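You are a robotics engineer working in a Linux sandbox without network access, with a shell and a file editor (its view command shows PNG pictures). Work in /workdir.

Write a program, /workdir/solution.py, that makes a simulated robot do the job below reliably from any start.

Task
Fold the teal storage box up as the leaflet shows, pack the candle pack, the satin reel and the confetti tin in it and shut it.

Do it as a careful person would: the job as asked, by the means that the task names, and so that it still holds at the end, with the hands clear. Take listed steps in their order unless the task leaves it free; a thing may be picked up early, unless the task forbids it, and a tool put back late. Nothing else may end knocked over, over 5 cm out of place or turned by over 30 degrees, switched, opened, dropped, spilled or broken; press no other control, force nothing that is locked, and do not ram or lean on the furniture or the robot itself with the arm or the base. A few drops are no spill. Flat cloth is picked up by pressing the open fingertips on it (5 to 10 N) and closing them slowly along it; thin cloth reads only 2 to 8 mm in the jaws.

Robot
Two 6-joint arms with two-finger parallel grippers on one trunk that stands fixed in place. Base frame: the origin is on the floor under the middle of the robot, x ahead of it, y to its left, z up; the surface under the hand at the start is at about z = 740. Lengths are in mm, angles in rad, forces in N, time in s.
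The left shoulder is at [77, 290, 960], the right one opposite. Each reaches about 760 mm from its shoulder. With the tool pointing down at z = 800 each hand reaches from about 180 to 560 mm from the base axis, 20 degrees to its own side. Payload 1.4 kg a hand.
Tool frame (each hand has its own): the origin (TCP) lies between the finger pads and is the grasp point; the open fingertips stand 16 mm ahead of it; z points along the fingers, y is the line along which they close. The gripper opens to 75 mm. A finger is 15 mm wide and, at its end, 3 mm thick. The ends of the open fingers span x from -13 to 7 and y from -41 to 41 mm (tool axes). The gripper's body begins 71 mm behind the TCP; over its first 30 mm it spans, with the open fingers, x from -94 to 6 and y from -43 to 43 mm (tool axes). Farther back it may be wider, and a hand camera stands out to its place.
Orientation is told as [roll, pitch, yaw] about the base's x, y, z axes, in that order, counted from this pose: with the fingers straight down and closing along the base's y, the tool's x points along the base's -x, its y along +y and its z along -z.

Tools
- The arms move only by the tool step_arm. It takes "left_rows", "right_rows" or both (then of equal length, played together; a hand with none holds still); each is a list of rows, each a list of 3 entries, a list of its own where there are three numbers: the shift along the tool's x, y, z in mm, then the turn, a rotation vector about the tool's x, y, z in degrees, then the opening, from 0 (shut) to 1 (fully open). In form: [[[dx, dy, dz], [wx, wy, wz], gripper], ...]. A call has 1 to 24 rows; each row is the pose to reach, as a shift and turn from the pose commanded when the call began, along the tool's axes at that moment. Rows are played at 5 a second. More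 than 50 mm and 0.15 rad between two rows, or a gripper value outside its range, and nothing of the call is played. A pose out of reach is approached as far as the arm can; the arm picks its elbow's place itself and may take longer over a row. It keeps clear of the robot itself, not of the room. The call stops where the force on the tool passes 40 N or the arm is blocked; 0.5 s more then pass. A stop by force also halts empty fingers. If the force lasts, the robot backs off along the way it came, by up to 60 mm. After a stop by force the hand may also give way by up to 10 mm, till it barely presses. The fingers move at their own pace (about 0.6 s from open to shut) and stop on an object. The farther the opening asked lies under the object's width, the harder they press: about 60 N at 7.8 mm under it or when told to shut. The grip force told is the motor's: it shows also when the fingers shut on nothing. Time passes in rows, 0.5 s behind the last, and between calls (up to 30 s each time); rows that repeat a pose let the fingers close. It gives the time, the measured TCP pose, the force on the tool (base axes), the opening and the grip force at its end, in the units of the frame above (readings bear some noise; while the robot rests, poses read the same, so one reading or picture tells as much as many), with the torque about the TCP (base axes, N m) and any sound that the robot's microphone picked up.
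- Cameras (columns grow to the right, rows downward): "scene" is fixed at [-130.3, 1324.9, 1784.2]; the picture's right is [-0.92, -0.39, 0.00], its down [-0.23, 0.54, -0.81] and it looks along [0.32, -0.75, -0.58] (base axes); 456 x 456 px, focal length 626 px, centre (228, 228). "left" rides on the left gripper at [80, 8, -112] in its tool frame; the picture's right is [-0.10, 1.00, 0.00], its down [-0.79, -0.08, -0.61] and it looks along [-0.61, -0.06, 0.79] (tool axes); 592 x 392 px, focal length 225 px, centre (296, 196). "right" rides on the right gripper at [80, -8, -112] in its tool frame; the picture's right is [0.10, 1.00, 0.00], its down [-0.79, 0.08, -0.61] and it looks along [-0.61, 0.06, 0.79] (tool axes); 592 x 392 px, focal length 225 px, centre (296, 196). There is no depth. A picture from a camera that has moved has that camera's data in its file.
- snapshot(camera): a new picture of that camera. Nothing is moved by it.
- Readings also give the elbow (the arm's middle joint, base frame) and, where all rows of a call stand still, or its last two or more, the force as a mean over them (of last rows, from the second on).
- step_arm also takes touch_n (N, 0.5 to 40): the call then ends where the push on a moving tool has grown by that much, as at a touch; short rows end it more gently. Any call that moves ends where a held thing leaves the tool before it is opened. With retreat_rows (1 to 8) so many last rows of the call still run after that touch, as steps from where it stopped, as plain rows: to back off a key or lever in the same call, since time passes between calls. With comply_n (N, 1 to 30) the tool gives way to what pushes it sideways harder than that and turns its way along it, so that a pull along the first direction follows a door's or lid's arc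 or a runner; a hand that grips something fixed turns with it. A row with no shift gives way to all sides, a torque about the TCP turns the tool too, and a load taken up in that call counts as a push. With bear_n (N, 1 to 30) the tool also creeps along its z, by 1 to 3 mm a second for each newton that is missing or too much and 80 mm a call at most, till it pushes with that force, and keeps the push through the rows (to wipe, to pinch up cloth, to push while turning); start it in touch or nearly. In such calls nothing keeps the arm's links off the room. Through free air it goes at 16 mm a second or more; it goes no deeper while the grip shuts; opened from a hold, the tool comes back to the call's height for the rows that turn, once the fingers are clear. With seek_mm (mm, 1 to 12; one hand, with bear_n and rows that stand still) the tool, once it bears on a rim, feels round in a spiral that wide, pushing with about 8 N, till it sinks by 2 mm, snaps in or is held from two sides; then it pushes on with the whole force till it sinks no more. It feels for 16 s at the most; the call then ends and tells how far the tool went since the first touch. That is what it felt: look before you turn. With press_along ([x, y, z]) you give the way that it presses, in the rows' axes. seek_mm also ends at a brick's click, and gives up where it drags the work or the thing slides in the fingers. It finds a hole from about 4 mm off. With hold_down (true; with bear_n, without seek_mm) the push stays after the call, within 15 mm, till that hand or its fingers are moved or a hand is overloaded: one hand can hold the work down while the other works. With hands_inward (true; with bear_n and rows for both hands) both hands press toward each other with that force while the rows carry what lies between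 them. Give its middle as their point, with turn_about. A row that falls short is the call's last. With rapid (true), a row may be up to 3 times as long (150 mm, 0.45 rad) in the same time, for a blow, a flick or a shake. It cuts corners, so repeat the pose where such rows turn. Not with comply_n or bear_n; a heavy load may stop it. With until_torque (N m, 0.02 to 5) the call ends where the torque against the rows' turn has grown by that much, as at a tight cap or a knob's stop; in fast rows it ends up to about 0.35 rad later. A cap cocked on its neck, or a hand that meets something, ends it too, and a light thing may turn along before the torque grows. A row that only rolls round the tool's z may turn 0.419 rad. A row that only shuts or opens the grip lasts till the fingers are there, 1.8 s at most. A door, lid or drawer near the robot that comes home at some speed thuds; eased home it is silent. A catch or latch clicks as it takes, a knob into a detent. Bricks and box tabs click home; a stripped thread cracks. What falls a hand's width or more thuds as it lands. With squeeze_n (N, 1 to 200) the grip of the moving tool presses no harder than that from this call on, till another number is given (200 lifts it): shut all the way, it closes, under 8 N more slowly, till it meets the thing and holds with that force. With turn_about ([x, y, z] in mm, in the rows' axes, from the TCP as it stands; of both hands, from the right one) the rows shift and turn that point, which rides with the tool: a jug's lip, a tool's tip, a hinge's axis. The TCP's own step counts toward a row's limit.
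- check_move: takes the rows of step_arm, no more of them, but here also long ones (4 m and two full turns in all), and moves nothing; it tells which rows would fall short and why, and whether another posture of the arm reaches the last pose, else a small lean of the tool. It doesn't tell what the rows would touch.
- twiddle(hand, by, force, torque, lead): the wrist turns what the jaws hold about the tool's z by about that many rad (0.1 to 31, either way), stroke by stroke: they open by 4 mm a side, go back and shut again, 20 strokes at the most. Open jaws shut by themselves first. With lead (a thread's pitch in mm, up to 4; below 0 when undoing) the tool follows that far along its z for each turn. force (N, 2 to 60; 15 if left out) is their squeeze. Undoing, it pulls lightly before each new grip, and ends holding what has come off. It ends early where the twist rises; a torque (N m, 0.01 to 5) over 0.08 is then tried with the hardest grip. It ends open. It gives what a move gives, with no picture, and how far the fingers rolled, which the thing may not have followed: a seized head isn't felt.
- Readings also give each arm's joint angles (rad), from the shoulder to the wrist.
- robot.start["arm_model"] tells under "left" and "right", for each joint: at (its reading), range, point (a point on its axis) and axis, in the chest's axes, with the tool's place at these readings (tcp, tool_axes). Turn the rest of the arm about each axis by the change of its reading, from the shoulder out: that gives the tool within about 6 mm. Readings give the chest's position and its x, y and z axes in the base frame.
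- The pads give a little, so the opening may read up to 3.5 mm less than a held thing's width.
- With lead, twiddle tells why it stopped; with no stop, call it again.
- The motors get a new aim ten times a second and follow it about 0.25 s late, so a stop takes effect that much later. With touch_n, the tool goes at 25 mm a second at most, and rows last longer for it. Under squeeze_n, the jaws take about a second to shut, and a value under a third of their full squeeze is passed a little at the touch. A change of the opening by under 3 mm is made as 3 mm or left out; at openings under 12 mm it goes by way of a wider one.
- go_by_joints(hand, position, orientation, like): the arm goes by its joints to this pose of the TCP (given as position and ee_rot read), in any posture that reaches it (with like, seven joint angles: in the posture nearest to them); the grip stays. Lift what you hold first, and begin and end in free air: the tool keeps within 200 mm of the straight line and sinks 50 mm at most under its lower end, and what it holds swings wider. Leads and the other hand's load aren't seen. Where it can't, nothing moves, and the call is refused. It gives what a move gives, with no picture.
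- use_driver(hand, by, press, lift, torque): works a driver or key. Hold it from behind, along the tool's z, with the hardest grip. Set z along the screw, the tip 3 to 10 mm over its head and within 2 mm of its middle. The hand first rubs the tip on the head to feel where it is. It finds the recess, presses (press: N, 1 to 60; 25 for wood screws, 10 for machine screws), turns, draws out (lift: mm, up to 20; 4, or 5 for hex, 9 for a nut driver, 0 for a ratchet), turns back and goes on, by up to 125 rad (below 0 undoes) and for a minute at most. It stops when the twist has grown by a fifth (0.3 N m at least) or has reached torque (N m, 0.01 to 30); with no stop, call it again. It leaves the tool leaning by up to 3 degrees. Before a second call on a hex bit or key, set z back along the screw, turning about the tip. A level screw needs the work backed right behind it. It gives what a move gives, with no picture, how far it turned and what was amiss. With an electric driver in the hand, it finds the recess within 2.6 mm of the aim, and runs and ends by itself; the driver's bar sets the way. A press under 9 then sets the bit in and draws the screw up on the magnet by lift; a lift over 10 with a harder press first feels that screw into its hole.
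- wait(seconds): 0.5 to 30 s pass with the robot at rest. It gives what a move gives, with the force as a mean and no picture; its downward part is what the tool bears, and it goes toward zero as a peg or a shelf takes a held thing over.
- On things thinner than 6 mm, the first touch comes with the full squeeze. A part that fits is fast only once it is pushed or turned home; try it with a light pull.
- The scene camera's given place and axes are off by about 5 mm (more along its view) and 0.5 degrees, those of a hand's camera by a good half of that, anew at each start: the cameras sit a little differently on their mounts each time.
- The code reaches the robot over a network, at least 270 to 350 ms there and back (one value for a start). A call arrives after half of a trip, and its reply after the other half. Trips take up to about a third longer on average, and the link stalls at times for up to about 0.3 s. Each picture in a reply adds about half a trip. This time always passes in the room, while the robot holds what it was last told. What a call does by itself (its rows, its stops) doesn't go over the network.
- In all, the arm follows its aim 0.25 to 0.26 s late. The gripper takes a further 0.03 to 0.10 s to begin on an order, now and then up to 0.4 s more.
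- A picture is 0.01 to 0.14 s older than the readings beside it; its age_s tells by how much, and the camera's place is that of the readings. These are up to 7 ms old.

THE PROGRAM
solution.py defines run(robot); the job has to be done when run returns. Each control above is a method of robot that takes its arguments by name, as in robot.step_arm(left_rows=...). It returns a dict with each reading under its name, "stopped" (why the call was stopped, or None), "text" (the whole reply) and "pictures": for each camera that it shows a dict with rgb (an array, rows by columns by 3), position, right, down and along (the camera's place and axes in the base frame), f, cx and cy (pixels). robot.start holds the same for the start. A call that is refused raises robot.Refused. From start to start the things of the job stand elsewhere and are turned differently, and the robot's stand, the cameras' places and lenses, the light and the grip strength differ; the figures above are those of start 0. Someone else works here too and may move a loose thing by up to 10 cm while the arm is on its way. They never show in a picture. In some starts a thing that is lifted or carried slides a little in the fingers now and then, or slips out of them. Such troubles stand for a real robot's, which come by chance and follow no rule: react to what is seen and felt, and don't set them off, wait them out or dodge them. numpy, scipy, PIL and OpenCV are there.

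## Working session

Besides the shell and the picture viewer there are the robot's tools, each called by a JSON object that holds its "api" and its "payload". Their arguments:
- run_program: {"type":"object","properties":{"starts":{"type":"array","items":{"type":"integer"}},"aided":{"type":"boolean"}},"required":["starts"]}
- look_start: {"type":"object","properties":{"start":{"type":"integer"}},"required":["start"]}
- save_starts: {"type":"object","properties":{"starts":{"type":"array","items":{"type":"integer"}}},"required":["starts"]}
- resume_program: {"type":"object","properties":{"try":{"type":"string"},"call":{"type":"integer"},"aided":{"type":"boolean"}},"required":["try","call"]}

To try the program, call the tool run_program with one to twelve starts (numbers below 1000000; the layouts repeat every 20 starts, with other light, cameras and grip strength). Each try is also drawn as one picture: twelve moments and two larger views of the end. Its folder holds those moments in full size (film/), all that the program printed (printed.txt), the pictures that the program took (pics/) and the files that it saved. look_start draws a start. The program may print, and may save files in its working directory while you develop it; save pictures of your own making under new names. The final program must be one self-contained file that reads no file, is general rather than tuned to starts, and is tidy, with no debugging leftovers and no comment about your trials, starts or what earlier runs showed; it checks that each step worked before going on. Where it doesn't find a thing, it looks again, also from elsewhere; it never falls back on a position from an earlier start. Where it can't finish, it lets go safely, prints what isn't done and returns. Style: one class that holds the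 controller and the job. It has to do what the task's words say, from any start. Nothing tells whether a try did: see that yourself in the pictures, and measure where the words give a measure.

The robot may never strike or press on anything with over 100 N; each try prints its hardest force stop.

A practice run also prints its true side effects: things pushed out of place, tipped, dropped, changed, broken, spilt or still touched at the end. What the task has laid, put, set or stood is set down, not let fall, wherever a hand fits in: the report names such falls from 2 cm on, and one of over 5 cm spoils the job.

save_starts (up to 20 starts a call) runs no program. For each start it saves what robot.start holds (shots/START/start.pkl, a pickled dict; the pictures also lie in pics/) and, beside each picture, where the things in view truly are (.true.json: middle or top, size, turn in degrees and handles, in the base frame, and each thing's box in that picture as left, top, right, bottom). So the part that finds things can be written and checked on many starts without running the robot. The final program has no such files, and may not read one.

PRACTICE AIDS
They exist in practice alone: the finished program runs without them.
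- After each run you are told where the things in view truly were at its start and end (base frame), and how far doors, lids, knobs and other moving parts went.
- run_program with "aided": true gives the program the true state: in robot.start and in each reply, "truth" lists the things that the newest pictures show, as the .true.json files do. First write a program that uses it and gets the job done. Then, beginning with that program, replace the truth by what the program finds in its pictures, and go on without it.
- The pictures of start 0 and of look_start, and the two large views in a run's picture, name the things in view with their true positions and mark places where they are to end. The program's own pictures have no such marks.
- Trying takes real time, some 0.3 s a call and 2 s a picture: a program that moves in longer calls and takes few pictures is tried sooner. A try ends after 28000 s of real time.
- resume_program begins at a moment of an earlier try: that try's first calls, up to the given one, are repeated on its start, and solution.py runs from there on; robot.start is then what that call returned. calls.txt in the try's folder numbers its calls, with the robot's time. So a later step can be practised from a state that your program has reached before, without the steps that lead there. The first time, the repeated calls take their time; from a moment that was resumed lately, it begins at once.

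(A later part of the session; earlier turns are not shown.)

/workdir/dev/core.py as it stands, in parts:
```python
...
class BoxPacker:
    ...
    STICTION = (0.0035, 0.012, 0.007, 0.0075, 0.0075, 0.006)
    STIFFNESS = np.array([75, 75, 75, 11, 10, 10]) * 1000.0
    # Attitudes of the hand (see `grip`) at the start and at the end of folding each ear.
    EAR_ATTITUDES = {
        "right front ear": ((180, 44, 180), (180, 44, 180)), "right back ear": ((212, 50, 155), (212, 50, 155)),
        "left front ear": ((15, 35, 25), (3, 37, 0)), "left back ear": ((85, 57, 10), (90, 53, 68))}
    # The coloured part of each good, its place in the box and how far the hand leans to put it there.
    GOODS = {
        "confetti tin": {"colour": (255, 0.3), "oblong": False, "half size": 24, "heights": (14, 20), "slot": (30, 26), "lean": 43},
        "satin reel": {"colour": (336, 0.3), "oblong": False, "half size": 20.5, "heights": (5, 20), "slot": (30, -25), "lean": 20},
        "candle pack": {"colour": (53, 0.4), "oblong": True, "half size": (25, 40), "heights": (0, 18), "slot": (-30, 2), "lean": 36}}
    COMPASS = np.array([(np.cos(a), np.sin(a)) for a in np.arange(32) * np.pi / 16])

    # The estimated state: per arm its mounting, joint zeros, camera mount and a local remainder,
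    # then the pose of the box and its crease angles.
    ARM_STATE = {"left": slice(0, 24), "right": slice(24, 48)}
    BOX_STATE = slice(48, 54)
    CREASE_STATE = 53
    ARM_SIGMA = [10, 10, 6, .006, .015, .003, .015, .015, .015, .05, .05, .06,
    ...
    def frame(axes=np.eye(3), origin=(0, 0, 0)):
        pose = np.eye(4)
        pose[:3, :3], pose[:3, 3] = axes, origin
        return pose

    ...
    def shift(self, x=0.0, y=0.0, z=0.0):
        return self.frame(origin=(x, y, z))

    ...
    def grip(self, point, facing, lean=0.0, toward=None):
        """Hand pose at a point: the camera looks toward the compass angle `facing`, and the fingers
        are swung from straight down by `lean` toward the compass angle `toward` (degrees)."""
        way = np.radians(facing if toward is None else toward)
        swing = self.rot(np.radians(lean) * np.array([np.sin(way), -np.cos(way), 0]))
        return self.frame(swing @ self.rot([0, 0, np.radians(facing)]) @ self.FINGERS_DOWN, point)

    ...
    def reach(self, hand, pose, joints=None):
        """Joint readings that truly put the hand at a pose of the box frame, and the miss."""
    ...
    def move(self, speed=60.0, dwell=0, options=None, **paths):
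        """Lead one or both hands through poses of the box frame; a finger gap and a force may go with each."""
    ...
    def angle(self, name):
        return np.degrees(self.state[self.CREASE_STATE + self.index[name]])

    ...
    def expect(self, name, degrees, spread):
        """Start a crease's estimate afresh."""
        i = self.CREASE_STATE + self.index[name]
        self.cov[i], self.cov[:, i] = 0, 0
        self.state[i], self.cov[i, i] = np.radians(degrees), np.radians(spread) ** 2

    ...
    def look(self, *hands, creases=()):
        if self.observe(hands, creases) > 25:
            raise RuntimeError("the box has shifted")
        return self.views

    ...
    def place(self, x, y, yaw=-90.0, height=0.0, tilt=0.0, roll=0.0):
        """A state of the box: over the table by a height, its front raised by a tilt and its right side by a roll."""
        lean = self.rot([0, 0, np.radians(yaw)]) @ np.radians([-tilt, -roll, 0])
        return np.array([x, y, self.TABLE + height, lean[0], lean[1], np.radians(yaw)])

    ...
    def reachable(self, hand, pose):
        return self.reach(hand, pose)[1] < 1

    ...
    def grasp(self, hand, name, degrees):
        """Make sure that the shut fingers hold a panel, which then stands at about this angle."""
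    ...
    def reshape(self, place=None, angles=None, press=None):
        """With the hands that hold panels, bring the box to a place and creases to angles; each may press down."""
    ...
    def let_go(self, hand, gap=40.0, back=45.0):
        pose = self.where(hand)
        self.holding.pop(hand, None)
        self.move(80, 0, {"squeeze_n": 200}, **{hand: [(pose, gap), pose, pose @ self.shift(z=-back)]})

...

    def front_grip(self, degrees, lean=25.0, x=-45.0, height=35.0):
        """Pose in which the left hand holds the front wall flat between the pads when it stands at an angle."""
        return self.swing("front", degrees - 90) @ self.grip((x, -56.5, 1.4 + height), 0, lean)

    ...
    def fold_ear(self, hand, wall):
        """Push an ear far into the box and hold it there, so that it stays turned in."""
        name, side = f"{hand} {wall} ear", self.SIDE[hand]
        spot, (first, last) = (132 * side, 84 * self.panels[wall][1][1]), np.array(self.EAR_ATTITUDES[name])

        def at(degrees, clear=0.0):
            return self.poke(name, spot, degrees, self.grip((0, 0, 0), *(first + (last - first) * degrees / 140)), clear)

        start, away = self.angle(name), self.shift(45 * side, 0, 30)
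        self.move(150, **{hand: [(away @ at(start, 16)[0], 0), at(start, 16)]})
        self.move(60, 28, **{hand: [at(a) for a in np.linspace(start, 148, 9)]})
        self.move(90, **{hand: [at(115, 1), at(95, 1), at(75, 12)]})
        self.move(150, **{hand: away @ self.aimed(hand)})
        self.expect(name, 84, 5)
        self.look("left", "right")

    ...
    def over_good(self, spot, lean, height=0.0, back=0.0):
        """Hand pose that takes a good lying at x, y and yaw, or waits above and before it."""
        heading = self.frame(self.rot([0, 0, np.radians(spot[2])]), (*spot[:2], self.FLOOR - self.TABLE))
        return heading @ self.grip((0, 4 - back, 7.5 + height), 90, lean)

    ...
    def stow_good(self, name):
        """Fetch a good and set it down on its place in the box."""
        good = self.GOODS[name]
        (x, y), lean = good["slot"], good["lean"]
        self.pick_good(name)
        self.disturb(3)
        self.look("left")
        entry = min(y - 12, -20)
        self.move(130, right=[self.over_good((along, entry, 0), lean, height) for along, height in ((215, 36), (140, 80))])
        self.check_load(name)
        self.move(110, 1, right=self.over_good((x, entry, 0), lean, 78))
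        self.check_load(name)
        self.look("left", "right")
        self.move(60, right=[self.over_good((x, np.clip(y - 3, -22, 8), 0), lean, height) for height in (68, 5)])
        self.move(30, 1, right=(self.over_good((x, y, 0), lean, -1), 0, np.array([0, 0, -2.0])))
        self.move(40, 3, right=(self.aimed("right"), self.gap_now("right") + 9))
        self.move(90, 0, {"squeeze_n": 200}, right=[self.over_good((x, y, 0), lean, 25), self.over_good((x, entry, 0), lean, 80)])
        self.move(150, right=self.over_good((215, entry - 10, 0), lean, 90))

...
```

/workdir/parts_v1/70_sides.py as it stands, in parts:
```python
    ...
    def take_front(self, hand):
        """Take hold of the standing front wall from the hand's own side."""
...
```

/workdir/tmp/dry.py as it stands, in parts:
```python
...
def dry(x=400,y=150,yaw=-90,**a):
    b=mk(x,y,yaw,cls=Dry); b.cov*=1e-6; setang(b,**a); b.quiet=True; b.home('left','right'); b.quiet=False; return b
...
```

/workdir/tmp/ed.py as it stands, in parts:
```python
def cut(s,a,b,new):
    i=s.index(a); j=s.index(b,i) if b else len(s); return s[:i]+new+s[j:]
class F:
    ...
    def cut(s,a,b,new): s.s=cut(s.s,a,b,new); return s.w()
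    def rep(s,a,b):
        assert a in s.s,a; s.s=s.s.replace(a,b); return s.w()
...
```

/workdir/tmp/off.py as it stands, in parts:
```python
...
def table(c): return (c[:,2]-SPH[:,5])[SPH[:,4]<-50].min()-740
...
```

```bash
cd /workdir && ./S 0 && tail -22 runs/080_start4/log.txt | cut -c1-220; cat dev/harness.py 2>/dev/null | head -150; ls dev tmp; cat tmp/d5.py
```

```text
080_start11: [0][12][40] raise the back wall
[70] FINISHED
[70] end 132.0 cpu 9
080_start13: [0][12][41] raise the back wall
[41] pinch_front LOOK l161/197 r254/349 m3 MOVED 7 box 416,139 y-72 (+3-1+1 y-1) F=68
[71] FINISHED
[71] end 133.0 cpu 8
080_start4: [0][12][57] raise the back wall
[57] pinch_front LOOK l153/203 r342/459 m2 MOVED 7 box 428,126 y-117 (+5-1+1 y-0) F=68
[57] FAIL the left hand cannot reach [-45. -92.  74.] ['raise_back', 'hold_front', 'move', 'move']
[57] end 109.7 cpu 9
080_start7: [0][12][48] raise the back wall
[48] FAIL the left hand cannot reach [-45. -93.  73.] ['raise_back', 'hold_front', 'move', 'move']
[48] end 93.4 cpu 7
080_start8: [0][12][49] raise the back wall
[49] pinch_front LOOK l170/200 r375/503 m2 MOVED 4 box 450,145 y-61 (-12-4+1 y+0) F=68
[79] FINISHED
[79] end 159.2 cpu 10
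080_start9: [0][12][41] raise the back wall
[41] pinch_front LOOK l150/185 r301/470 m3 MOVED 8 box 378,165 y-98 (+3+1+1 y-0) F=68
[71] FINISHED
[71] end 131.3 cpu 8
[36]   pinch_front l -52,-79,17 off 3,1,-4 g57.3
[37]   pinch_front l -55,-85,74 off 0,-0,-1 g75.0
[39] pinch_front LOOK l168/238 r332/463 m1  box 420,130 y-117 (+5-1+1 y-0) F=20
[40]   pinch_front l -55,-82,37 off -1,-1,1 g75.0
[41] pinch_front LOOK l140/182 m1  box 420,130 y-117 (+5-1+1 y-0)
[42]   pinch_front l -54,-83,-1 off 1,-3,0 g74.7
[43]   pinch_front l -54,-84,-2 off 1,-6,-1 g65.5
[44]   pinch_front l -53,-84,-3 off 2,-8,-1 g62.5
[45]   pinch_front l -52,-78,16 off 3,1,-4 g53.9
[46]   pinch_front l -55,-83,75 off 0,0,0 g75.0
[48] pinch_front LOOK l169/238 r337/457 m2  box 422,129 y-117 (+5-1+1 y-0) F=29
[49]   pinch_front l -55,-79,43 off 0,1,-0 g75.0
[50] pinch_front LOOK l149/200 m2  box 422,129 y-117 (+5-1+1 y-0)
[51]   pinch_front l -53,-81,-1 off 2,-1,1 g74.8
[52]   pinch_front l -53,-82,-2 off 2,-5,-0 g65.5
[53]   pinch_front l -53,-75,-2 off 2,0,-1 g45.1
[54]   pinch_front l -53,-55,2 off 2,9,-9 g2.4
[55]   pinch_front l -56,-83,75 off -1,-1,0 g75.0
[57] pinch_front LOOK l153/203 r342/459 m2 MOVED 7 box 428,126 y-117 (+5-1+1 y-0) F=68
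[57] STEP raise the back wall
[57] FAIL the left hand cannot reach [-45. -92.  74.] ['raise_back', 'hold_front', 'move', 'move']
[57] end 109.7 cpu 9

import pickle, base64, time, traceback
np.set_printoptions(precision=1, suppress=True, linewidth=200)
TRUE = {'front':'front wall','back':'back wall','lid':'lid','tuck':'tuck flap'}
for _s in ('left ','right '):
    TRUE.update({_s+'front ear':_s+'front ear',_s+'back ear':_s+'back ear',_s+'outer':_s+'outer wall',_s+'top':_s+'wall top',_s+'inner':_s+'inner wall',_s+'wing':_s+'lid wing'})
def short(n):
    n=n.replace('teal storage box ','')
    return {'front wall':'F','back wall':'B','front':'F','back':'B','lid':'lid','tuck':'tuck'}.get(n) or ('tuck' if n.split()[0] not in('left','right') else n[0].upper()+{'front ear':'fe','back ear':'be','outer wall':'o','outer':'o','wall top':'t','top':'t','inner wall':'i','inner':'i','lid wing':'w','wing':'w'}[n.split(' ',1)[1]])
STATIC=('robot','reading','plan','panels','index','carried','hinge_axes','hinge_points','rim_points','rim_normals','rim_owner','rim_beyond','logf','states','views','shots','frozen','troubles','first','last','tries','edge_distance')
class Spy:
    def __init__(s,robot,dev): s._r=robot; s._d=dev; s.start=robot.start; s.Refused=robot.Refused
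    def __getattr__(s,name):
        def call(**k):
            d=s._d
            if name!='step_arm': d.keep()
            r=getattr(s._r,name)(**k); d.calls+=1
            if name=='snapshot':
                d.truth=r.get('truth') or []
            extra=[l for l in r['text'].split('\n') if not l.startswith(('left_','right_','time_s','chest','taken')) and 'joints allow' not in l]
            if extra or r['stopped']: d.log('!!',[e[:110] for e in extra])
            return r
        return call
class Dev(BoxPacker):
    def __init__(s,robot):
        s.logf=open('log.txt','w'); s.states={}; s.views=[]; s.shots=[]; s.frozen=set(); s.first=s.last=None; s.tries=3; s.troubles=(RuntimeError,robot.Refused); s.calls=0; s.truth=robot.start.get('truth') or []
        if SAVED:
            s.build_blank(); s.holding={}; s.__dict__.update(pickle.loads(base64.b64decode(SAVED))); s.reading=s.last_reading
        else: super().__init__(robot)
        s.robot=Spy(robot,s)
    def keep(s):
        if s.calls in s.frozen: return
        s.last_reading={k:v for k,v in s.reading.items() if k not in('pictures','truth')}
        s.states[s.calls]=pickle.dumps({k:v for k,v in s.__dict__.items() if k not in STATIC})
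    def play(s,*a,**k):
        s.keep(); return super().play(*a,**k)
    def step(s,*a,**k):
        r=super().step(*a,**k); s.keep(); return r
    def log(s,*a): print('[%d]'%s.calls,*a,file=s.logf,flush=True)
    def tr(s):
        o=[]
        for t in s.truth:
            if t['name']=='teal storage box': o.insert(0,'box %d,%d,%d y%d t%d'%(*t['centre'],t['yaw'],t['tilt']))
            elif 'now' in t and abs(t['now'])>=1: o.append('%s=%d'%(short(t['name']),t['now']))
        return ' '.join(o[:1]+sorted(o[1:]))
    def goods(s):
        for t in s.truth:
            if t['name']=='teal storage box': s.truebox=s.frame(s.rot([0,0,np.radians(t['yaw'])]),np.subtract(t['centre'],(0,0,1.4)))
        B=s.inverse(getattr(s,'truebox',s.box()))
        return ' '.join('%s %s y%d t%d'%(t['name'][:6],s.apply(B,t['centre']),t['yaw'],t['tilt']) for t in s.truth if t['name'] in s.GOODS)
    def est(s):
        b=s.state[s.BOX_STATE]
        return 'box %.0f,%.0f,%.0f y%.0f t%.0f '%(b[0],b[1],b[2]+1.4,np.degrees(b[5]),np.degrees(np.hypot(b[3],b[4])))+' '.join(sorted('%s=%.0f'%(short(n),s.angle(n)) for n in list(s.panels)[1:] if abs(s.angle(n))>=1))
    def hs(s,h):
        w=s.where(h)[:3,3]
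        return '%s %.0f,%.0f,%.0f off %.0f,%.0f,%.0f g%.1f'%(h[0],*w,*(w-s.aimed(h)[:3,3]),s.reading[h+'_finger_gap'])
    def take_view(s,hand,picture=None):
        v=super().take_view(hand,picture); v['call']=s.calls
        s.shots.append(dict(call=s.calls,hand=hand,pic={k:v[k] for k in('rgb','position','right','down','along','f','cx','cy')},truth=s.truth))
        return v
    def draw(s,v):
        im=cv2.resize((255*(v['rgb'][...,::-1]/255.)**0.75).astype('u1'),None,fx=2,fy=2,interpolation=cv2.INTER_CUBIC)
        m=s.edge_model(v,s.state); f=s.find_edges(v,m,1.5+.5*m['scale'])[1]
        for p,g in zip(m['pixels'],f): cv2.circle(im,tuple(np.round(p*2+.5).astype(int).tolist()),1,(0,255,255) if g else (0,0,255),-1)
        cv2.imwrite('v%03d.jpg'%v['call'],cv2.rotate(im,cv2.ROTATE_180))
    def observe(s,hands,creases=()):
        m=super().observe(hands,creases); vs=s.views
        s.truth=list({t['name']:t for v in s.shots[-len(vs):] for t in v['truth']}.values())
        for v in vs: s.draw(v)
        s.log(s.caller(),'LOOK',*['%s%d/%d'%(v['hand'][0],*s.support(v)) for v in vs],'m%.0f'%(100*s.mismatch(vs,s.state)),'MOVED %.0f'%m if m else '',s.cmp())
        return m
    def cmp(s):
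        b=s.state[s.BOX_STATE]; o=['box %.0f,%.0f y%.0f'%(b[0],b[1],np.degrees(b[5]))]; T={}
        for t in s.truth:
            if t['name']=='teal storage box': o.append('(%+.0f%+.0f%+.0f y%+.0f)'%(*(t['centre']-b[:3]-(0,0,1.4)),t['yaw']-np.degrees(b[5])))
            elif 'now' in t: T[short(t['name'])]=t['now']
        said=s.__dict__.setdefault('said',{})
        for n in list(s.panels)[1:]:
            k=short(n); e=s.angle(n); t=T.get(k)
            if t is not None and abs(t-e)>2.5: o.append('%s=%.0f(T%.0f)'%(k,e,t)); said[k]=None
            elif said.get(k,0) is None or abs(said.get(k,0)-e)>2.5: o.append('%s=%.0f%s'%(k,e,'?'*(t is None))); said[k]=e
        return ' '.join(o)
    def caller(s):
        import sys
        f=sys._getframe(2)
        while f.f_code.co_name in('look','move','<genexpr>'): f=f.f_back
        return f.f_code.co_name
    def move(s,speed=60.0,dwell=0,options=None,**p):
        super().move(speed,dwell,options,**p)
        s.log(' ',s.caller(),' | '.join(s.hs(h) for h in p))
    def spot_good(s,n,v):
        r=super().spot_good(n,v); s.log('SPOT',n,r,'|T',s.goods()); return r
    def attempt(s,name,step,tries=3):
        if s.first and s.first not in name or s.last=='done': return True
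        s.first=None; s.keep(); s.frozen.add(s.calls); s.log('STEP',name)
        if s.last and s.last in name: s.last='done'
        def logged():
            try: step()
            except s.troubles as e:
                s.log('FAIL',e,[f.name for f in traceback.extract_tb(e.__traceback__)][1:]); s.keep(); s.frozen.add(s.calls); s.tries-=1
                if s.tries<=0: raise StopIteration
                raise
        return super().attempt(name,logged,tries)
    def go(s,first=None,last=None,tries=3):
        s.first,s.last,s.tries=first,last,tries
        try: s.run(); s.log('FINISHED')
        except StopIteration: pass
    def peek(s,*hands,tag='',box=False):
        """picture, with the truth taken over"""
        T={}
        vs=[]
        for h in hands:
            if h=='scene':
                r=s.robot.snapshot(camera=h); cv2.imwrite('v%03d.jpg'%s.calls,cv2.resize(r['pictures'][h]['rgb'][...,::-1],None,fx=1.72,fy=1.72,interpolation=cv2.INTER_CUBIC))
            else: vs.append(s.take_view(h))
            T.update({t['name']:t for t in s.truth})
        s.truth=list(T.values()); names={short(n):n for n in list(s.panels)[1:]}
        for t in s.truth:
            if 'now' in t: s.expect(names[short(t['name'])],t['now'],0.5)
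            elif box and t['name']=='teal storage box':
                b=s.state[s.BOX_STATE]; now=np.array([*t['centre'][:2],np.radians(t['yaw'])])
                if not hasattr(s,'boxoff'): s.boxoff=b[[0,1,5]]-now
                b[[0,1,5]]=now+s.boxoff
        for v in vs: s.draw(v)
        s.log(tag,s.tr(),'|',' | '.join(s.hs(h) for h in hands if h!='scene'))
def run(robot):
    d=Dev(robot)
    try: experiment(d)
    except Exception: d.log(' / '.join(l.strip()[:150] for l in traceback.format_exc().split('\n')[3:] if l.strip() and l.strip()[0] not in '~^' and 'File' not in l))
    d.keep(); d.log('end',d.reading['time_s'],'cpu',round(time.process_time()))
    pickle.dump(d.states,open('states.pkl','wb')); pickle.dump(d.shots,open('views.pkl','wb'))
def _aj(s,hand):
    g=BoxPacker.await_jaws(s,hand); s.log('jaws',s.hs(hand)); return g
Dev.await_jaws=_aj
dev:
base0.py
common.py
core.py
e1.py
e2.py
harness.py
hooks.py
model0.py

tmp:
a.png
b.png
c.txt
code.txt
col.pkl
col.py
d1.py
d2.py
d3.py
d4.py
d5.py
dry.py
ed.py
fing.py
g1.py
jj.py
kin1.py
kin2.py
kp.py
m1.py
m2.py
m3.py
mont.py
off.py
plan1.py
pnp1.pkl
pnp1.py
poses.json
r1.py
r2.py
r3.py
s1.py
s2.py
s3.py
s4.py
st.py
t1.py
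t2.py
t3.py
from dry import *
Dry.observe=lambda s,*a,**k:0; Dry.look=lambda s,*a,**k:[0,0]
g0=Dry.gap_now
def gn(s,h):
    if not s.gap[h] and any(f.function=='lock_side' for f in inspect.stack(0)[:4]): s.clicks+=.3; return 8.6
    return g0(s,h)
Dry.gap_now=gn
exec(sys.argv[1])
```

```bash
cd /workdir && cat tmp/dry.py; cat tmp/ed.py; cat D; cat build.py
```

```text
"""dry run with ideal arms; prints clearances per move"""
from off import *
import traceback,inspect
SEEN=set()
class Dry(BoxPacker):
    clicks=0; follow={}; quiet=False; lim=dict(j=4,pl=12,tb=6,arm=18,pan=6); rows=0
    def joints(s,h): return s.aim[h] if hasattr(s,'aim') else super().joints(h)
    def look(s,*a,**k): return []
    def gap_now(s,h): return s.gap[h] or (62 if any(f.function=='pinch_front' for f in inspect.stack(0)[:4]) else 2.8)
    def log(s,*a): pass
    def peek(s,*a,**k): pass
    def hs(s,h): return ''
    def play(s,tracks,**o):
        R={h:[] for h in s.HANDS}
        n=len(next(iter(tracks.values()))); s.rows+=n+5
        fr=[f for f in inspect.stack()[1:5] if f.function not in('move','play')][0]; loc=fr.frame.f_locals
        keep=s.state.copy()
        for i,row in enumerate(zip(*tracks.values())):
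            for h,(q,g,F) in zip(tracks,row): s.aim[h],s.gap[h],s.push[h]=q,g,F
            if s.quiet or (i%2 and i<n-1): continue
            if fr.function=='reshape': s.state=loc['start']+(i+1)/n*(loc['goal']-loc['start'])
            elif fr.function in s.follow: s.follow[fr.function](s,loc,keep)
            o=None
            for h in s.HANDS:
                o=ev(s,h,(s.where(h),s.gap[h],s.push[h]),s.aim[h],list(s.panels),o); R[h].append(o)
        s.state=keep
        if s.quiet: return
        for h in s.HANDS:
            r=R[h]; L=s.lim
            if getattr(s,'only',0):
                if h not in tracks: continue
                for x,y in zip(r,R['right']): x['arm']=y['arm']
            if min(x['jm'][0] for x in r)<L['j'] or min(x['plat'] for x in r)<L['pl'] or min(x['table'] for x in r)<L['tb'] or min(x['arm'] for x in r)<L['arm'] or min(x['panel'][0] for x in r)<L['pan']:
                t='%s:%s %s'%(fr.function,fr.code_context[0].strip()[5:32] if fr.code_context else '',h[0])+' '+fmt(r)[7:]
                k=(fr.function,h,fmt(r)[7:])
                if k not in SEEN: print(t)
                SEEN.add(k)
def dry(x=400,y=150,yaw=-90,**a):
    b=mk(x,y,yaw,cls=Dry); b.cov*=1e-6; setang(b,**a); b.quiet=True; b.home('left','right'); b.quiet=False; return b
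def load(run,call):
    import glob
    b=mk(cls=Dry); b.__dict__.update(pickle.loads(pickle.load(open(sorted(glob.glob(f'/workdir/runs/{run}*'))[0]+'/states.pkl','rb'))[call])); b.reading=b.last_reading; b.cov=b.cov*1e-6
    return b
def _poke(s,loc,keep):
    k=s.index[loc['name']]; p=s.apply(s.inverse(s.panel_frames(keep)[k]),s.where(loc['hand'])[:3,3])-s.hinge_points[k]
    if np.any(s.push[loc['hand']]): s.state[s.CREASE_STATE+k]=keep[s.CREASE_STATE+k]+np.arctan2(p[2]+5,p[:2]@s.panels[loc['name']][1])
Dry.follow['fold_ear']=_poke
SPOT={'confetti tin':(369,-172,-73),'satin reel':(448,-162,-93),'candle pack':(543,-152,-80)}
def _sg(s,n,v):
    x,y,a=SPOT[n]; return np.r_[s.apply(s.inverse(s.box()),(x,y,743))[:2],a+90-s.askew()]
Dry.spot_good=_sg; Dry.look=lambda s,*a:[0,0]; Dry.take_view=lambda s,*a:0; Dry.check_load=lambda s,n:0; Dry.truth=[]

Dry.goods=lambda s:""
def cut(s,a,b,new):
    i=s.index(a); j=s.index(b,i) if b else len(s); return s[:i]+new+s[j:]
class F:
    def __init__(s,n):
        import glob; s.p=glob.glob(f'/workdir/parts/{n}*')[0]; s.s=open(s.p).read()
    def cut(s,a,b,new): s.s=cut(s.s,a,b,new); return s.w()
    def rep(s,a,b):
        assert a in s.s,a; s.s=s.s.replace(a,b); return s.w()
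    def w(s): open(s.p,'w').write(s.s); return s
#!/bin/bash
# D "code" try call : dry run, then build
cd /workdir; ./build.py; echo "$1" > tmp/code.txt; (cd tmp; python3 d2.py $2 $3 2>&1 | cut -c1-170 | tail -${N:-14}); ./B "$1" $2 $3
#!/usr/bin/env python3
"""build.py exp.py [try call]  |  build.py final"""
import sys,glob,pickle,base64
src=''.join(open(f).read() for f in sorted(glob.glob('/workdir/parts/*.py')))
open('/workdir/dev/core.py','w').write(src)
if len(sys.argv)<2: sys.exit()
if sys.argv[1]=='final':
    src=src.rstrip()+'\n\n\ndef run(robot):\n    BoxPacker(robot).run()\n'
else:
    saved=''
    if len(sys.argv)>2: saved=base64.b64encode(pickle.load(open(glob.glob(f'/workdir/runs/{sys.argv[2]}*')[0]+'/states.pkl','rb'))[int(sys.argv[3])]).decode()
    src+=f'\nSAVED={saved!r}\n'+open('/workdir/dev/harness.py').read()+open('/workdir/dev/common.py').read()+open(sys.argv[1]).read()
compile(src,'s','exec'); open('/workdir/solution.py','w').write(src)
```

```bash
cd /workdir/tmp && cat > h1.py <<'E'
from dry import *
for (x,y,yaw) in [(433,125,-117),(422,137,-119),(445,115,-122),(380,120,-122),(445,175,-122),(440,140,-58),(375,140,-58),(375,170,-90),(440,120,-105)]:
    b=dry(x,y,yaw,front=68)
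    o=[]
    for gx in (-45,-30,-60):
      for lean in (10,15,20,25,30,35,40):
        held=b.front_grip(68,lean,gx); around=b.frame(held[:3,:3],b.front_grip(68,25,gx)[:3,3])
        m=[b.reach('left',p)[1] for p in (held,b.shift(0,-22,40)@around)]
        o.append('%d:%d'%(lean,max(m)))
      o.append('|')
    print(x,y,yaw,*o)
E
python3 h1.py; diff <(sed -n '/def hold_front/,/def raise_front/p' ../parts_v1/60*) <(sed -n '/def hold_front/,/def raise_front/p' ../parts/60*)
```

```text
0a1,14
>     def hold_front(self):
>         """Have the left hand hold the front wall upright, with the box square on the table."""
>         if "left" not in self.holding:
>             degrees = max(self.angle("front"), 68)
>             held = self.front_grip(degrees, 35)
>             around = self.frame(held[:3, :3], self.front_grip(self.angle("front"))[:3, 3])
>             self.move(140, left=(self.shift(0, -22, 40) @ around, 44))
>             self.look("left")
>             self.move(50, 3, left=[around, (held, 0)])
>             self.grasp("left", "front", degrees)
>         self.reshape(self.place(385, 160), {"front": 90}, {"left": 2})
>         self.look("left", "right")
> 
>     def raise_front(self):Traceback (most recent call last):
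  File "/workdir/tmp/h1.py", line 3, in <module>
    b=dry(x,y,yaw,front=68)
  File "/workdir/tmp/dry.py", line 39, in dry
    b=mk(x,y,yaw,cls=Dry); b.cov*=1e-6; setang(b,**a); b.quiet=True; b.home('left','right'); b.quiet=False; return b
                                        ~~~~~~^^^^^^^
  File "/workdir/tmp/off.py", line 61, in setang
    for k,v in a.items(): b.expect(SH[k],v,1)
                                   ~~^^^
KeyError: 'front'
```

```bash
cd /workdir/tmp && sed -i 's/front=68/F=68/' h1.py && python3 h1.py; cat off.py; grep -n "front_grip" ../parts_v1/*
```

```text
433 125 -117 10:0 15:0 20:0 25:0 30:4 35:23 40:44 | 10:0 15:0 20:0 25:0 30:0 35:10 40:31 | 10:0 15:0 20:0 25:0 30:16 35:35 40:56 |
422 137 -119 10:0 15:0 20:0 25:8 30:26 35:46 40:68 | 10:0 15:0 20:0 25:0 30:14 35:34 40:55 | 10:0 15:0 20:3 25:20 30:38 35:58 40:79 |
445 115 -122 10:0 15:0 20:0 25:8 30:25 35:44 40:64 | 10:0 15:0 20:0 25:0 30:14 35:32 40:53 | 10:0 15:0 20:3 25:18 30:35 35:54 40:75 |
380 120 -122 10:0 15:0 20:0 25:6 30:26 35:48 40:71 | 10:0 15:0 20:0 25:0 30:12 35:34 40:57 | 10:0 15:0 20:1 25:20 30:40 35:61 40:83 |
445 175 -122 10:9 15:24 20:40 25:57 30:74 35:93 40:113 | 10:0 15:14 20:29 25:47 30:65 35:84 40:104 | 10:19 15:34 20:49 25:66 30:84 35:102 40:121 |
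440 140 -58 10:0 15:0 20:0 25:0 30:0 35:0 40:0 | 10:0 15:0 20:0 25:0 30:0 35:0 40:0 | 10:0 15:0 20:0 25:0 30:0 35:0 40:0 |
375 140 -58 10:0 15:0 20:0 25:0 30:0 35:0 40:0 | 10:0 15:0 20:0 25:0 30:0 35:0 40:0 | 10:0 15:0 20:0 25:0 30:0 35:0 40:0 |
375 170 -90 10:0 15:0 20:0 25:0 30:0 35:0 40:0 | 10:0 15:0 20:0 25:0 30:0 35:0 40:0 | 10:0 15:0 20:0 25:0 30:0 35:0 40:0 |
440 120 -105 10:0 15:0 20:0 25:0 30:0 35:0 40:0 | 10:0 15:0 20:0 25:0 30:0 35:0 40:0 | 10:0 15:0 20:0 25:0 30:0 35:0 40:0 |
import pickle,sys,types,numpy as np
sys.path.insert(0,'/workdir/dev'); from core import BoxPacker
np.set_printoptions(precision=2,suppress=True,linewidth=200)
def mk(x=400,y=145,yaw=-90,start=2,cls=BoxPacker):
    r=types.SimpleNamespace(Refused=KeyError,start=pickle.load(open(f'/workdir/shots/{start}/start.pkl','rb')))
    b=cls(r); b.state[b.BOX_STATE]=(x,y,740,0,0,np.radians(yaw)); return b
import cv2
# link(0 hand,1 j5,2 j4), gapdep, x,y,z,r
SPH=[(0,1,0,0,-8,7),(0,1,-4,5,-37,8),(0,1,-22,3,-37,6),(0,1,0,18,-63,8),(0,1,-28,18,-65,8),(0,1,-57,20,-69,8),(0,1,-90,18,-69,7),(0,0,-6,36,-89,10),(0,0,-83,34,-91,10),(0,0,-44,34,-91,10),
     (0,0,-44,0,-125,30),(0,0,-44,0,-165,35),(0,0,-43,0,-202,33),(0,0,88,5,-130,19),(0,0,35,4,-134,8),(0,0,60,6,-134,8),(1,0,2,0,2,31),(1,0,33,0,5,33),(1,0,14,0,42,33),(2,0,6,15,0,35),(2,0,-50,0,0,32),(2,0,-100,0,0,32),(2,0,-150,0,0,32)]
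SPH=np.array(SPH+[(l,-g,x,-y,z,r) for l,g,x,y,z,r in SPH if g or y],float)
def spheres(b,h,q,gap):
    pose,P,A=b.links(h,q); s=1 if h=='left' else -1
    y=A[3]; x=(P[3]-P[2]); x/=np.linalg.norm(x); F3=b.frame(np.c_[x,y,np.cross(x,y)],P[3])
    x=A[4]*s; F4=b.frame(np.c_[x,y,np.cross(x,y)],P[4])
    Fr=np.array([pose,F4,F3])[SPH[:,0].astype(int)]; loc=SPH[:,2:5].copy(); loc[:,1]+=SPH[:,1]*gap/2
    return np.einsum('kij,kj->ki',Fr[:,:3,:3],loc)+Fr[:,:3,3]
def plat(c): return (np.linalg.norm(np.maximum(np.abs(c-(0,0,814))-(170,430,32),0),axis=-1)-SPH[:,5]).min()
def table(c): return (c[:,2]-SPH[:,5])[SPH[:,4]<-50].min()-740
def arms(a,c): return (np.linalg.norm(a[:,None]-c,axis=-1)-SPH[:,5]-SPH[:,5:]).min()
def ik(b,h,g,q=None):
    if q is None:
        w=b.box()@g; p=(w@b.shift(-44,0,-185))[:3,3]-b.chain[h]['points'][0]; az=np.arctan2(p[1],p[0]); s=-1 if h=='left' else 1
        best=None
        for j6 in (0,1.4,-1.4):
            r=b.reach(h,g,np.array([s*az,.7,1.4,.9,1.57,j6]))
            if best is None or r[1]<best[1]: best=r
            if r[1]<1: break
        return best
    return b.reach(h,g,q)
def margin(b,h,q):
    lo,hi=b.chain[h]['range'].T; m=np.minimum(q-lo,hi-q); return np.degrees(m.min()),m.argmin()+1
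def hand_points(gap):
    """points, radius, tag"""
    P=[];T=[]
    zs=np.r_[0,-2,np.arange(-5,-77,-4)]
    for z in zs:
        back=np.interp(-z,[0,29,60,66,76],[-5,-24,-45,-95,-95]); th=np.interp(-z,[0,29,68,76],[1.8,6.8,24,25])
        for x in np.linspace(back,6.5,int((6.5-back)/5)+2):
            for y in np.linspace(0 if x>-52 else 10,th,int(th/6)+2):
                for s in(-1,1): P.append((x,s*(gap/2+y),z)); T.append(0 if z>-45 else 1)
    for x in np.linspace(-94,6.5,18):
        for y in np.linspace(-43,43,16):
            for z in ((-82,) if abs(y)<42 and -93<x<6 else (-82,-90,-100)): P.append((x,y,z));T.append(2)
    return np.array(P),np.array(T)
_HP={};_DT={}
def panel_dist(b,pts,frames):
    if not _DT:
        for i in range(len(b.panels)): _DT[i]=cv2.distanceTransform(np.pad(b.plan!=i,200,constant_values=1).astype('u1'),cv2.DIST_L2,5)/2
    out=[]
    for i,F in enumerate(frames):
        l=(pts-F[:3,3])@F[:3,:3]
        d=_DT[i][np.clip(((l[:,1]+240)*2).astype(int),0,1299),np.clip(((l[:,0]+350)*2).astype(int),0,1399)]
        out.append(np.hypot(d,l[:,2])-1.4)
    return np.array(out)
SH={'F':'front','B':'back','lid':'lid','tuck':'tuck'}
for s in('left ','right '):
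    for k,v in dict(fe='front ear',be='back ear',o='outer',t='top',i='inner',w='wing').items(): SH[s[0].upper()+k]=s+v
HS={v:k for k,v in SH.items()}
def setang(b,**a):
    for k,v in a.items(): b.expect(SH[k],v,1)
def ev(b,h,w,q=None,touch=(),other=None):
    w=w if isinstance(w,tuple) else (w,); g,gap,F=w+(None,0,np.zeros(3))[len(w):]
    q,m=ik(b,h,g,q); qc=q+b.yielding(h,q,np.array(F,float)); c=spheres(b,h,q,gap); cc=spheres(b,h,qc,gap)
    k=round(gap)
    if k not in _HP: _HP[k]=hand_points(k)
    P,T=_HP[k]; big=(SPH[:,4]<-110)|(SPH[:,0]>0)
    pts=np.r_[b.apply(g,P),b.apply(b.inverse(b.box()),c[big])]; rad=np.r_[np.zeros(len(P)),SPH[big,5]]; T=np.r_[T,np.where((SPH[big,0]==0)&(SPH[big,2]>0),3,4)]
    D=panel_dist(b,pts,b.panel_frames())-rad; names=list(b.panels)
    for n in touch: D[b.index[SH.get(n,n)],T==0]=99
    i,j=np.unravel_index(D.argmin(),D.shape)
    r=dict(q=q,miss=m,jm=margin(b,h,qc),plat=min(plat(c),plat(cc)),table=(b.apply(b.box(),pts)[:,2]-740-rad)[T>0].min(),panel=(D[i,j],HS.get(names[i],'base')+'/'+['tip','fing','body','cam','wrist'][T[j]]),c=c,cc=cc)
    r['arm']=99 if other is None else min(arms(c,other['c']),arms(cc,other['cc']))
    return r
def path(b,h,ws,touch=(),other=None,verbose=False):
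    """ws: list of (waypoint, angles dict)"""
    q=None;R=[]
    for w,a in ws:
        setang(b,**a); r=ev(b,h,w,q,touch,other); q=r['q']; R.append(r)
        if verbose: print('  ',a,np.degrees(q).round(),fmt([r]))
    return R
def fmt(R):
    i=min(range(len(R)),key=lambda i:R[i]['jm']); k=min(range(len(R)),key=lambda i:R[i]['panel'])
    return 'miss %.0f j%d %.0f@%d pl %.0f tb %.0f pan %.0f %s@%d arm %.0f'%(max(r['miss'] for r in R),R[i]['jm'][1],R[i]['jm'][0],i,min(r['plat'] for r in R),min(r['table'] for r in R),*R[k]['panel'],k,min(r['arm'] for r in R))
def score(R):
    return min(min(2*r['jm'][0]-r['miss'],r['plat'],r['table'],r['panel'][0],r['arm']) for r in R)
../parts_v1/60_walls.py:29:    def front_grip(self, hand, degrees, lean=25.0, x=45.0, height=35.0):
../parts_v1/60_walls.py:37:        held = self.front_grip("left", 68, 0, 40, 61 - min(61 * np.sin(start), 26))
../parts_v1/70_sides.py:7:        held = self.front_grip(hand, degrees, 35)
../parts_v1/70_sides.py:8:        around = self.frame(held[:3, :3], self.front_grip(hand, self.angle("front"))[:3, 3])
```

```bash
cd /workdir/tmp && cat > e.py <<'E'
from ed import *
F('60').cut('    def hold_front','    def raise_front','''    def take_front(self, lean):
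        degrees = max(self.angle("front"), 68)
        held = self.front_grip(degrees, lean)
        around = self.frame(held[:3, :3], self.front_grip(self.angle("front"), lean)[:3, 3])
        self.move(140, left=(self.shift(0, -22, 40) @ around, 44))
        self.look("left")
        self.move(50, 3, left=[around, (held, 0)])
        self.grasp("left", "front", degrees)

    def hold_front(self):
        """Have the left hand hold the front wall upright, leaning out of the way, with the box square on the table."""
        if "left" not in self.holding:
            if not self.reachable("left", self.shift(0, -22, 40) @ self.front_grip(68, 40)):
                self.take_front(5)
                self.reshape(self.place(385, 160))
                self.let_go("left", 44, 25)
            self.take_front(35)
        self.reshape(self.place(385, 160), {"front": 90}, {"left": 2})
        self.look("left", "right")

''').rep('def front_grip(self, degrees, lean=25.0, x=-45.0, height=35.0)','def front_grip(self, degrees, lean)').rep('self.grip((x, -56.5, 1.4 + height), 0, lean)','self.grip((-45, -56.5, 36.4), 0, lean)')
F('70').rep('''        self.expect(name, 84, 5)
''','''        self.expect(name, 90, 6)
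        self.expect(wall, self.angle(wall), 5)
''')
F('00').rep('"slot": (30, 26), "lean": 43','"slot": (27, 33), "lean": 44').rep('"slot": (30, -25), "lean": 20','"slot": (34, -28), "lean": 18').rep('"slot": (-30, 2)','"slot": (-31, 0)')
F('80').cut('        self.move(60, right=[self.over_good((x, np.clip','        self.move(40, 3, right=(self.aimed','''        self.move(60, right=[self.over_good((x, along, 0), lean, height) for along, height in
                             ((np.clip(y, -20, 8), 68), (min(y, 12), 35), (min(y, 20), 6))])
        self.move(30, 1, right=[self.over_good((x, y, 0), lean, 3), (self.over_good((x, y, 0), lean, -1), 0, np.array([0, 0, -2.0]))])
''').rep('entry = min(y - 12, -20)','entry = -24')
E
python3 e.py; cd ..; ./build.py; cat tmp/d4.py; cd tmp; python3 d5.py "
b=dry(422,137,-119,F=68); b.hold_front()
b=dry(390,90,-90,F=89,B=90.5,Lo=90,Ro=90,Lt=81,Rt=81,Li=99,Ri=99,Lfe=90,Lbe=90,Rfe=90,Rbe=90)
SPOT['confetti tin']=(348,-208,-77)
for g in b.GOODS: print(g); b.stow_good(g)
" | cut -c1-170
```

```text
from dry import *
Dry.observe=lambda s,*a,**k:0; Dry.look=lambda s,*a,**k:[0,0]
g0=Dry.gap_now
def gn(s,h):
    if not s.gap[h] and any(f.function=='lock_side' for f in inspect.stack(0)[:4]): s.clicks+=.3; return 8.6
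    return g0(s,h)
Dry.gap_now=gn
d=dry(*map(float,sys.argv[1:4])); d.survey=lambda:0; d.lim=dict(j=5,pl=12,tb=4,arm=20,pan=float(sys.argv[4]))
def att(n,st): print('==',n); st(); return True
d.attempt=att; d.run(); print(d.rows/5)
reshape:move(60, 1, **{hand: [(self l j3 20@0 pl 76 tb 63 pan 6 F/fing@0 arm 99
confetti tin
pick_good:move(120, 1, right=self.ove r j3 16@2 pl 9 tb 52 pan 99 base/tip@0 arm 389
pick_good:move(50, 1, right=self.over r j3 15@1 pl 9 tb 24 pan 99 base/tip@0 arm 392
pick_good:move(100, 4, {"squeeze_n":  r j3 15@0 pl 9 tb 24 pan 99 base/tip@0 arm 392
pause:play({hand: [(self.aim[hand r j3 15@0 pl 9 tb 24 pan 99 base/tip@0 arm 392
pick_good:move(80, right=self.over_go r j3 15@0 pl 9 tb 39 pan 99 base/tip@0 arm 393
stow_good:move(30, 1, right=[self.ove r j5 54@0 pl 76 tb 23 pan -1 lid/fing@1 arm 95
stow_good:move(40, 3, right=(self.aim r j5 54@0 pl 84 tb 23 pan -1 lid/fing@0 arm 97
stow_good:move(90, 0, {"squeeze_n": 2 r j5 51@3 pl 31 tb 36 pan -1 lid/fing@0 arm 96
satin reel
stow_good:move(110, 1, right=self.ove r j4 38@2 pl 91 tb 130 pan 4 tuck/fing@1 arm 125
stow_good:move(60, right=[self.over_g r j4 39@0 pl 54 tb 58 pan 1 tuck/fing@0 arm 107
stow_good:move(90, 0, {"squeeze_n": 2 r j4 37@3 pl 54 tb 64 pan 4 tuck/fing@3 arm 107
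stow_good:move(150, right=self.over_g r j4 41@0 pl 93 tb 133 pan 6 tuck/fing@0 arm 150
candle pack
```

```bash
cd /workdir/tmp && cat > e.py <<'E'
from ed import *
F('00').rep('"slot": (27, 33), "lean": 44','"slot": (27, 33), "lean": 43').rep('"lean": 18','"lean": 20')
F('80').rep('np.clip(y, -20, 8)','np.clip(y, -22, 8)')
E
python3 e.py; cd ..; ./B "d.go(tries=1)"
```

```text
(no output)
```

{"api": "run_program", "payload": {"starts": [1,2,3,4,5,6,7,8,9,10], "aided": true}}

```text
start 1: the program ran to its end; ended at 566 s after 303 calls; force stops 0; side effects: none; picture: runs/081_start1/film.png
truly, at the start (base frame, mm): teal storage box middle [397.0, 155.0, 741.0], turned -90.0 degrees; candle pack middle [538.0, -166.0, 753.0], turned -87.0 degrees; teal storage box inside top [401.0, 155.0, 743.0], turned -90.0 degrees; satin reel middle [443.0, -166.0, 754.0], turned -100.0 degrees; confetti tin middle [363.0, -166.0, 754.0], turned -80.0 degrees; teal storage box front wall middle [311.0, 156.0, 741.0], turned to 0.0 degrees (shut 90.0, open 0.0); teal storage box left front ear middle [312.0, 271.0, 741.0], turned to -0.0 degrees (shut 90.0, open 0.0); teal storage box right front ear middle [311.0, 41.0, 741.0], turned to -0.0 degrees (shut 90.0, open 0.0); teal storage box left outer wall middle [398.0, 279.0, 741.0], turned to -0.0 degrees (shut 90.0, open 0.0); teal storage box right outer wall middle [397.0, 31.0, 741.0], turned to -0.0 degrees (shut 90.0, open 0.0); teal storage box left wall top middle [398.0, 313.0, 741.0], turned to 0.0 degrees (shut 90.0, open 0.0); teal storage box back wall middle [484.0, 155.0, 741.0], turned to -0.0 degrees (shut 90.0, open 0.0); teal storage box right inner wall middle [396.0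, -36.0, 741.0], turned to 0.0 degrees (shut 90.0, open 0.0); teal storage box right wall top middle [397.0, -2.0, 741.0], turned to 0.0 degrees (shut 90.0, open 0.0); parts tray middle [458.0, -166.0, 745.0], turned -90.0 degrees; teal storage box left inner wall middle [398.0, 347.0, 741.0], turned to 0.0 degrees (shut 90.0, open 0.0)
truly, at the end (base frame, mm): parts tray middle [455.0, -168.0, 745.0], turned -89.0 degrees; teal storage box left wall top middle [390.0, 135.0, 803.0], turned to 79.8 degrees (shut 90.0, open 0.0); teal storage box left outer wall middle [390.0, 138.0, 772.0], turned to 89.6 degrees (shut 90.0, open 0.0); teal storage box left inner wall middle [390.0, 131.0, 774.0], turned to 99.4 degrees (shut 90.0, open 0.0); teal storage box right wall top middle [391.0, -45.0, 803.0], turned to 79.9 degrees (shut 90.0, open 0.0); teal storage box right outer wall middle [391.0, -49.0, 772.0], turned to 89.6 degrees (shut 90.0, open 0.0); teal storage box right inner wall middle [391.0, -42.0, 774.0], turned to 99.4 degrees (shut 90.0, open 0.0); teal storage box lid middle [391.0, 45.0, 800.0], turned to 91.2 degrees (shut 90.0, open 0.0); teal storage box front wall middle [334.0, 45.0, 772.0], turned to 89.2 degrees (shut 90.0, open 0.0); dusting rag middle [779.0, -235.0, 752.0], its own corners [[701.0, -207.0, 745.0], [701.0, -271.0, 741.0], [839.0, -343.0, 741.0], [894.0, -218.0, 742.0]], 32% lying open; window rag middle [747.0, 475.0, 755.0], its own corners [[767.0, 506.0, 742.0], [808.0, 405.0, 775.0], [713.0, 376.0, 774.0], [669.0, 550.0, 744.0]], 37% lying open
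truly, parts that move: teal storage box front wall turns from 90 (shut) to 0 (open) degrees: 0 at the start, 0 to 122.8 on the way, 89.2 at the end; teal storage box left front ear turns from 90 (shut) to 0 (open) degrees: -0 at the start, -0.2 to 161.7 on the way, 89.5 at the end; teal storage box right front ear turns from 90 (shut) to 0 (open) degrees: -0 at the start, -0 to 157.6 on the way, 89.5 at the end; teal storage box left outer wall turns from 90 (shut) to 0 (open) degrees: -0 at the start, -0 to 90.5 on the way, 89.6 at the end; teal storage box right outer wall turns from 90 (shut) to 0 (open) degrees: -0 at the start, -0.7 to 90.4 on the way, 89.6 at the end; teal storage box left wall top turns from 90 (shut) to 0 (open) degrees: 0 at the start, -0.1 to 98.8 on the way, 79.8 at the end; teal storage box back wall turns from 90 (shut) to 0 (open) degrees: -0 at the start, -0 to 91.3 on the way, 91.2 at the end; teal storage box right inner wall turns from 90 (shut) to 0 (open) degrees: 0 at the start, 0 to 107.8 on the way, 99.4 at the end
The box is folded, packed and shut.

start 2: the program ran to its end; ended at 341 s after 171 calls; force stops 0; side effects: box right front ear is still touched; box right back ear is still touched; box left inner is still touched; picture: runs/081_start2/film.png
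truly, at the start (base frame, mm): teal storage box middle [401.0, 171.0, 741.0], turned -90.0 degrees; candle pack middle [532.0, -176.0, 753.0], turned -81.0 degrees; teal storage box inside top [405.0, 171.0, 743.0], turned -90.0 degrees; satin reel middle [438.0, -186.0, 754.0], turned -94.0 degrees; confetti tin middle [358.0, -194.0, 754.0], turned -74.0 degrees; teal storage box front wall middle [314.0, 170.0, 741.0], turned to 0.0 degrees (shut 90.0, open 0.0); teal storage box right front ear middle [316.0, 55.0, 741.0], turned to -0.0 degrees (shut 90.0, open 0.0); teal storage box right outer wall middle [402.0, 47.0, 741.0], turned to -0.0 degrees (shut 90.0, open 0.0); teal storage box right wall top middle [402.0, 13.0, 741.0], turned to 0.0 degrees (shut 90.0, open 0.0); teal storage box left front ear middle [315.0, 285.0, 741.0], turned to -0.0 degrees (shut 90.0, open 0.0); teal storage box right inner wall middle [402.0, -21.0, 741.0], turned to 0.0 degrees (shut 90.0, open 0.0); teal storage box back wall middle [488.0, 171.0, 741.0], turned to -0.0 degrees (shut 90.0, open 0.0); teal storage box right back ear middle [487.0, 56.0, 741.0], turned to 0.0 degrees (shut 90.0, open 0.0); teal storage box left outer wall middle [400.0, 295.0, 741.0], turned to -0.0 degrees (shut 90.0, open 0.0); parts tray middle [453.0, -184.0, 745.0], turned -84.0 degrees; teal storage box left wall top middle [400.0, 328.0, 741.0], turned to 0.0 degrees (shut 90.0, open 0.0)
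truly, at the end (base frame, mm): teal storage box middle [386.0, 167.0, 742.0], turned -90.0 degrees; candle pack middle [532.0, -176.0, 753.0], turned -81.0 degrees; satin reel middle [438.0, -186.0, 754.0], turned -94.0 degrees; teal storage box right front ear middle [354.0, 77.0, 771.0], turned to 90.6 degrees (shut 90.0, open 0.0); teal storage box right back ear middle [417.0, 78.0, 770.0], turned to 90.4 degrees (shut 90.0, open 0.0); teal storage box right outer wall middle [386.0, 43.0, 742.0], turned to 0.7 degrees (shut 90.0, open 0.0); teal storage box left inner wall middle [385.0, 258.0, 807.0], turned to 74.0 degrees (shut 90.0, open 0.0); teal storage box left wall top middle [385.0, 288.0, 799.0], turned to 34.8 degrees (shut 90.0, open 0.0); teal storage box left front ear middle [354.0, 257.0, 771.0], turned to 89.9 degrees (shut 90.0, open 0.0); teal storage box right wall top middle [386.0, 9.0, 742.0], turned to 0.3 degrees (shut 90.0, open 0.0); teal storage box left outer wall middle [385.0, 275.0, 769.0], turned to 62.3 degrees (shut 90.0, open 0.0); teal storage box left back ear middle [416.0, 257.0, 770.0], turned to 89.3 degrees (shut 90.0, open 0.0); teal storage box left lid wing middle [441.0, 272.0, 858.0], turned to -1.5 degrees (shut 90.0, open 0.0); teal storage box right inner wall middle [386.0, -24.0, 743.0], turned to 0.1 degrees (shut 90.0, open 0.0); teal storage box front wall middle [329.0, 167.0, 772.0], turned to 89.3 degrees (shut 90.0, open 0.0); teal storage box back wall middle [441.0, 167.0, 772.0], turned to 91.5 degrees (shut 90.0, open 0.0)
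truly, parts that move: teal storage box front wall turns from 90 (shut) to 0 (open) degrees: 0 at the start, 0 to 124.1 on the way, 89.3 at the end; teal storage box right front ear turns from 90 (shut) to 0 (open) degrees: -0 at the start, -0 to 158.1 on the way, 90.6 at the end; teal storage box right outer wall turns from 90 (shut) to 0 (open) degrees: -0 at the start, -0.1 to 10.7 on the way, 0.7 at the end; teal storage box right wall top turns from 90 (shut) to 0 (open) degrees: 0 at the start, -0.1 to 0.3 on the way, 0.3 at the end; teal storage box left front ear turns from 90 (shut) to 0 (open) degrees: -0 at the start, -0.3 to 161.7 on the way, 89.9 at the end; teal storage box right inner wall turns from 90 (shut) to 0 (open) degrees: 0 at the start, -0.1 to 0.1 on the way, 0.1 at the end; teal storage box back wall turns from 90 (shut) to 0 (open) degrees: -0 at the start, -0 to 92.3 on the way, 91.5 at the end; teal storage box right back ear turns from 90 (shut) to 0 (open) degrees: 0 at the start, -6.3 to 150.7 on the way, 90.4 at the end

start 3: the program ran to its end; ended at 326 s after 175 calls; force stops 0; side effects: box flap is still touched; picture: runs/081_start3/film.png
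truly, at the start (base frame, mm): teal storage box middle [381.0, 170.0, 741.0], turned -90.0 degrees; candle pack middle [518.0, -145.0, 753.0], turned -75.0 degrees; teal storage box inside top [385.0, 170.0, 743.0], turned -90.0 degrees; satin reel middle [425.0, -164.0, 754.0], turned -88.0 degrees; confetti tin middle [347.0, -181.0, 754.0], turned -68.0 degrees; teal storage box right inner wall middle [381.0, -21.0, 741.0], turned to 0.0 degrees (shut 90.0, open 0.0); teal storage box front wall middle [294.0, 170.0, 741.0], turned to 0.0 degrees (shut 90.0, open 0.0); parts tray middle [440.0, -161.0, 745.0], turned -78.0 degrees; teal storage box right wall top middle [381.0, 12.0, 741.0], turned to 0.0 degrees (shut 90.0, open 0.0); teal storage box right front ear middle [296.0, 55.0, 741.0], turned to -0.0 degrees (shut 90.0, open 0.0); teal storage box left front ear middle [295.0, 285.0, 741.0], turned to -0.0 degrees (shut 90.0, open 0.0); teal storage box right outer wall middle [381.0, 46.0, 741.0], turned to -0.0 degrees (shut 90.0, open 0.0); teal storage box left outer wall middle [381.0, 294.0, 741.0], turned to -0.0 degrees (shut 90.0, open 0.0); teal storage box back wall middle [468.0, 170.0, 741.0], turned to -0.0 degrees (shut 90.0, open 0.0); teal storage box left wall top middle [381.0, 328.0, 741.0], turned to 0.0 degrees (shut 90.0, open 0.0); teal storage box right back ear middle [467.0, 55.0, 741.0], turned to 0.0 degrees (shut 90.0, open 0.0)
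truly, at the end (base frame, mm): teal storage box middle [381.0, 126.0, 742.0], turned -83.0 degrees; candle pack middle [518.0, -145.0, 753.0], turned -75.0 degrees; teal storage box inside top [385.0, 127.0, 743.0], turned -83.0 degrees; satin reel middle [425.0, -164.0, 754.0], turned -88.0 degrees; confetti tin middle [347.0, -181.0, 754.0], turned -68.0 degrees; teal storage box right lid wing middle [451.0, 30.0, 858.0], turned to -0.1 degrees (shut 90.0, open 0.0); teal storage box right wall top middle [393.0, 37.0, 803.0], turned to 79.6 degrees (shut 90.0, open 0.0); teal storage box right outer wall middle [394.0, 33.0, 772.0], turned to 89.6 degrees (shut 90.0, open 0.0); teal storage box right inner wall middle [393.0, 40.0, 774.0], turned to 99.6 degrees (shut 90.0, open 0.0); teal storage box left lid wing middle [424.0, 237.0, 858.0], turned to 0.1 degrees (shut 90.0, open 0.0); teal storage box right front ear middle [362.0, 33.0, 771.0], turned to 89.5 degrees (shut 90.0, open 0.0); teal storage box left wall top middle [370.0, 216.0, 803.0], turned to 80.1 degrees (shut 90.0, open 0.0); teal storage box lid middle [437.0, 133.0, 857.0], turned to 0.9 degrees (shut 90.0, open 0.0); teal storage box tuck flap middle [437.0, 133.0, 939.0], turned to 0.0 degrees (shut 90.0, open 0.0); teal storage box left outer wall middle [369.0, 219.0, 772.0], turned to 89.6 degrees (shut 90.0, open 0.0); teal storage box left inner wall middle [370.0, 212.0, 774.0], turned to 99.2 degrees (shut 90.0, open 0.0)
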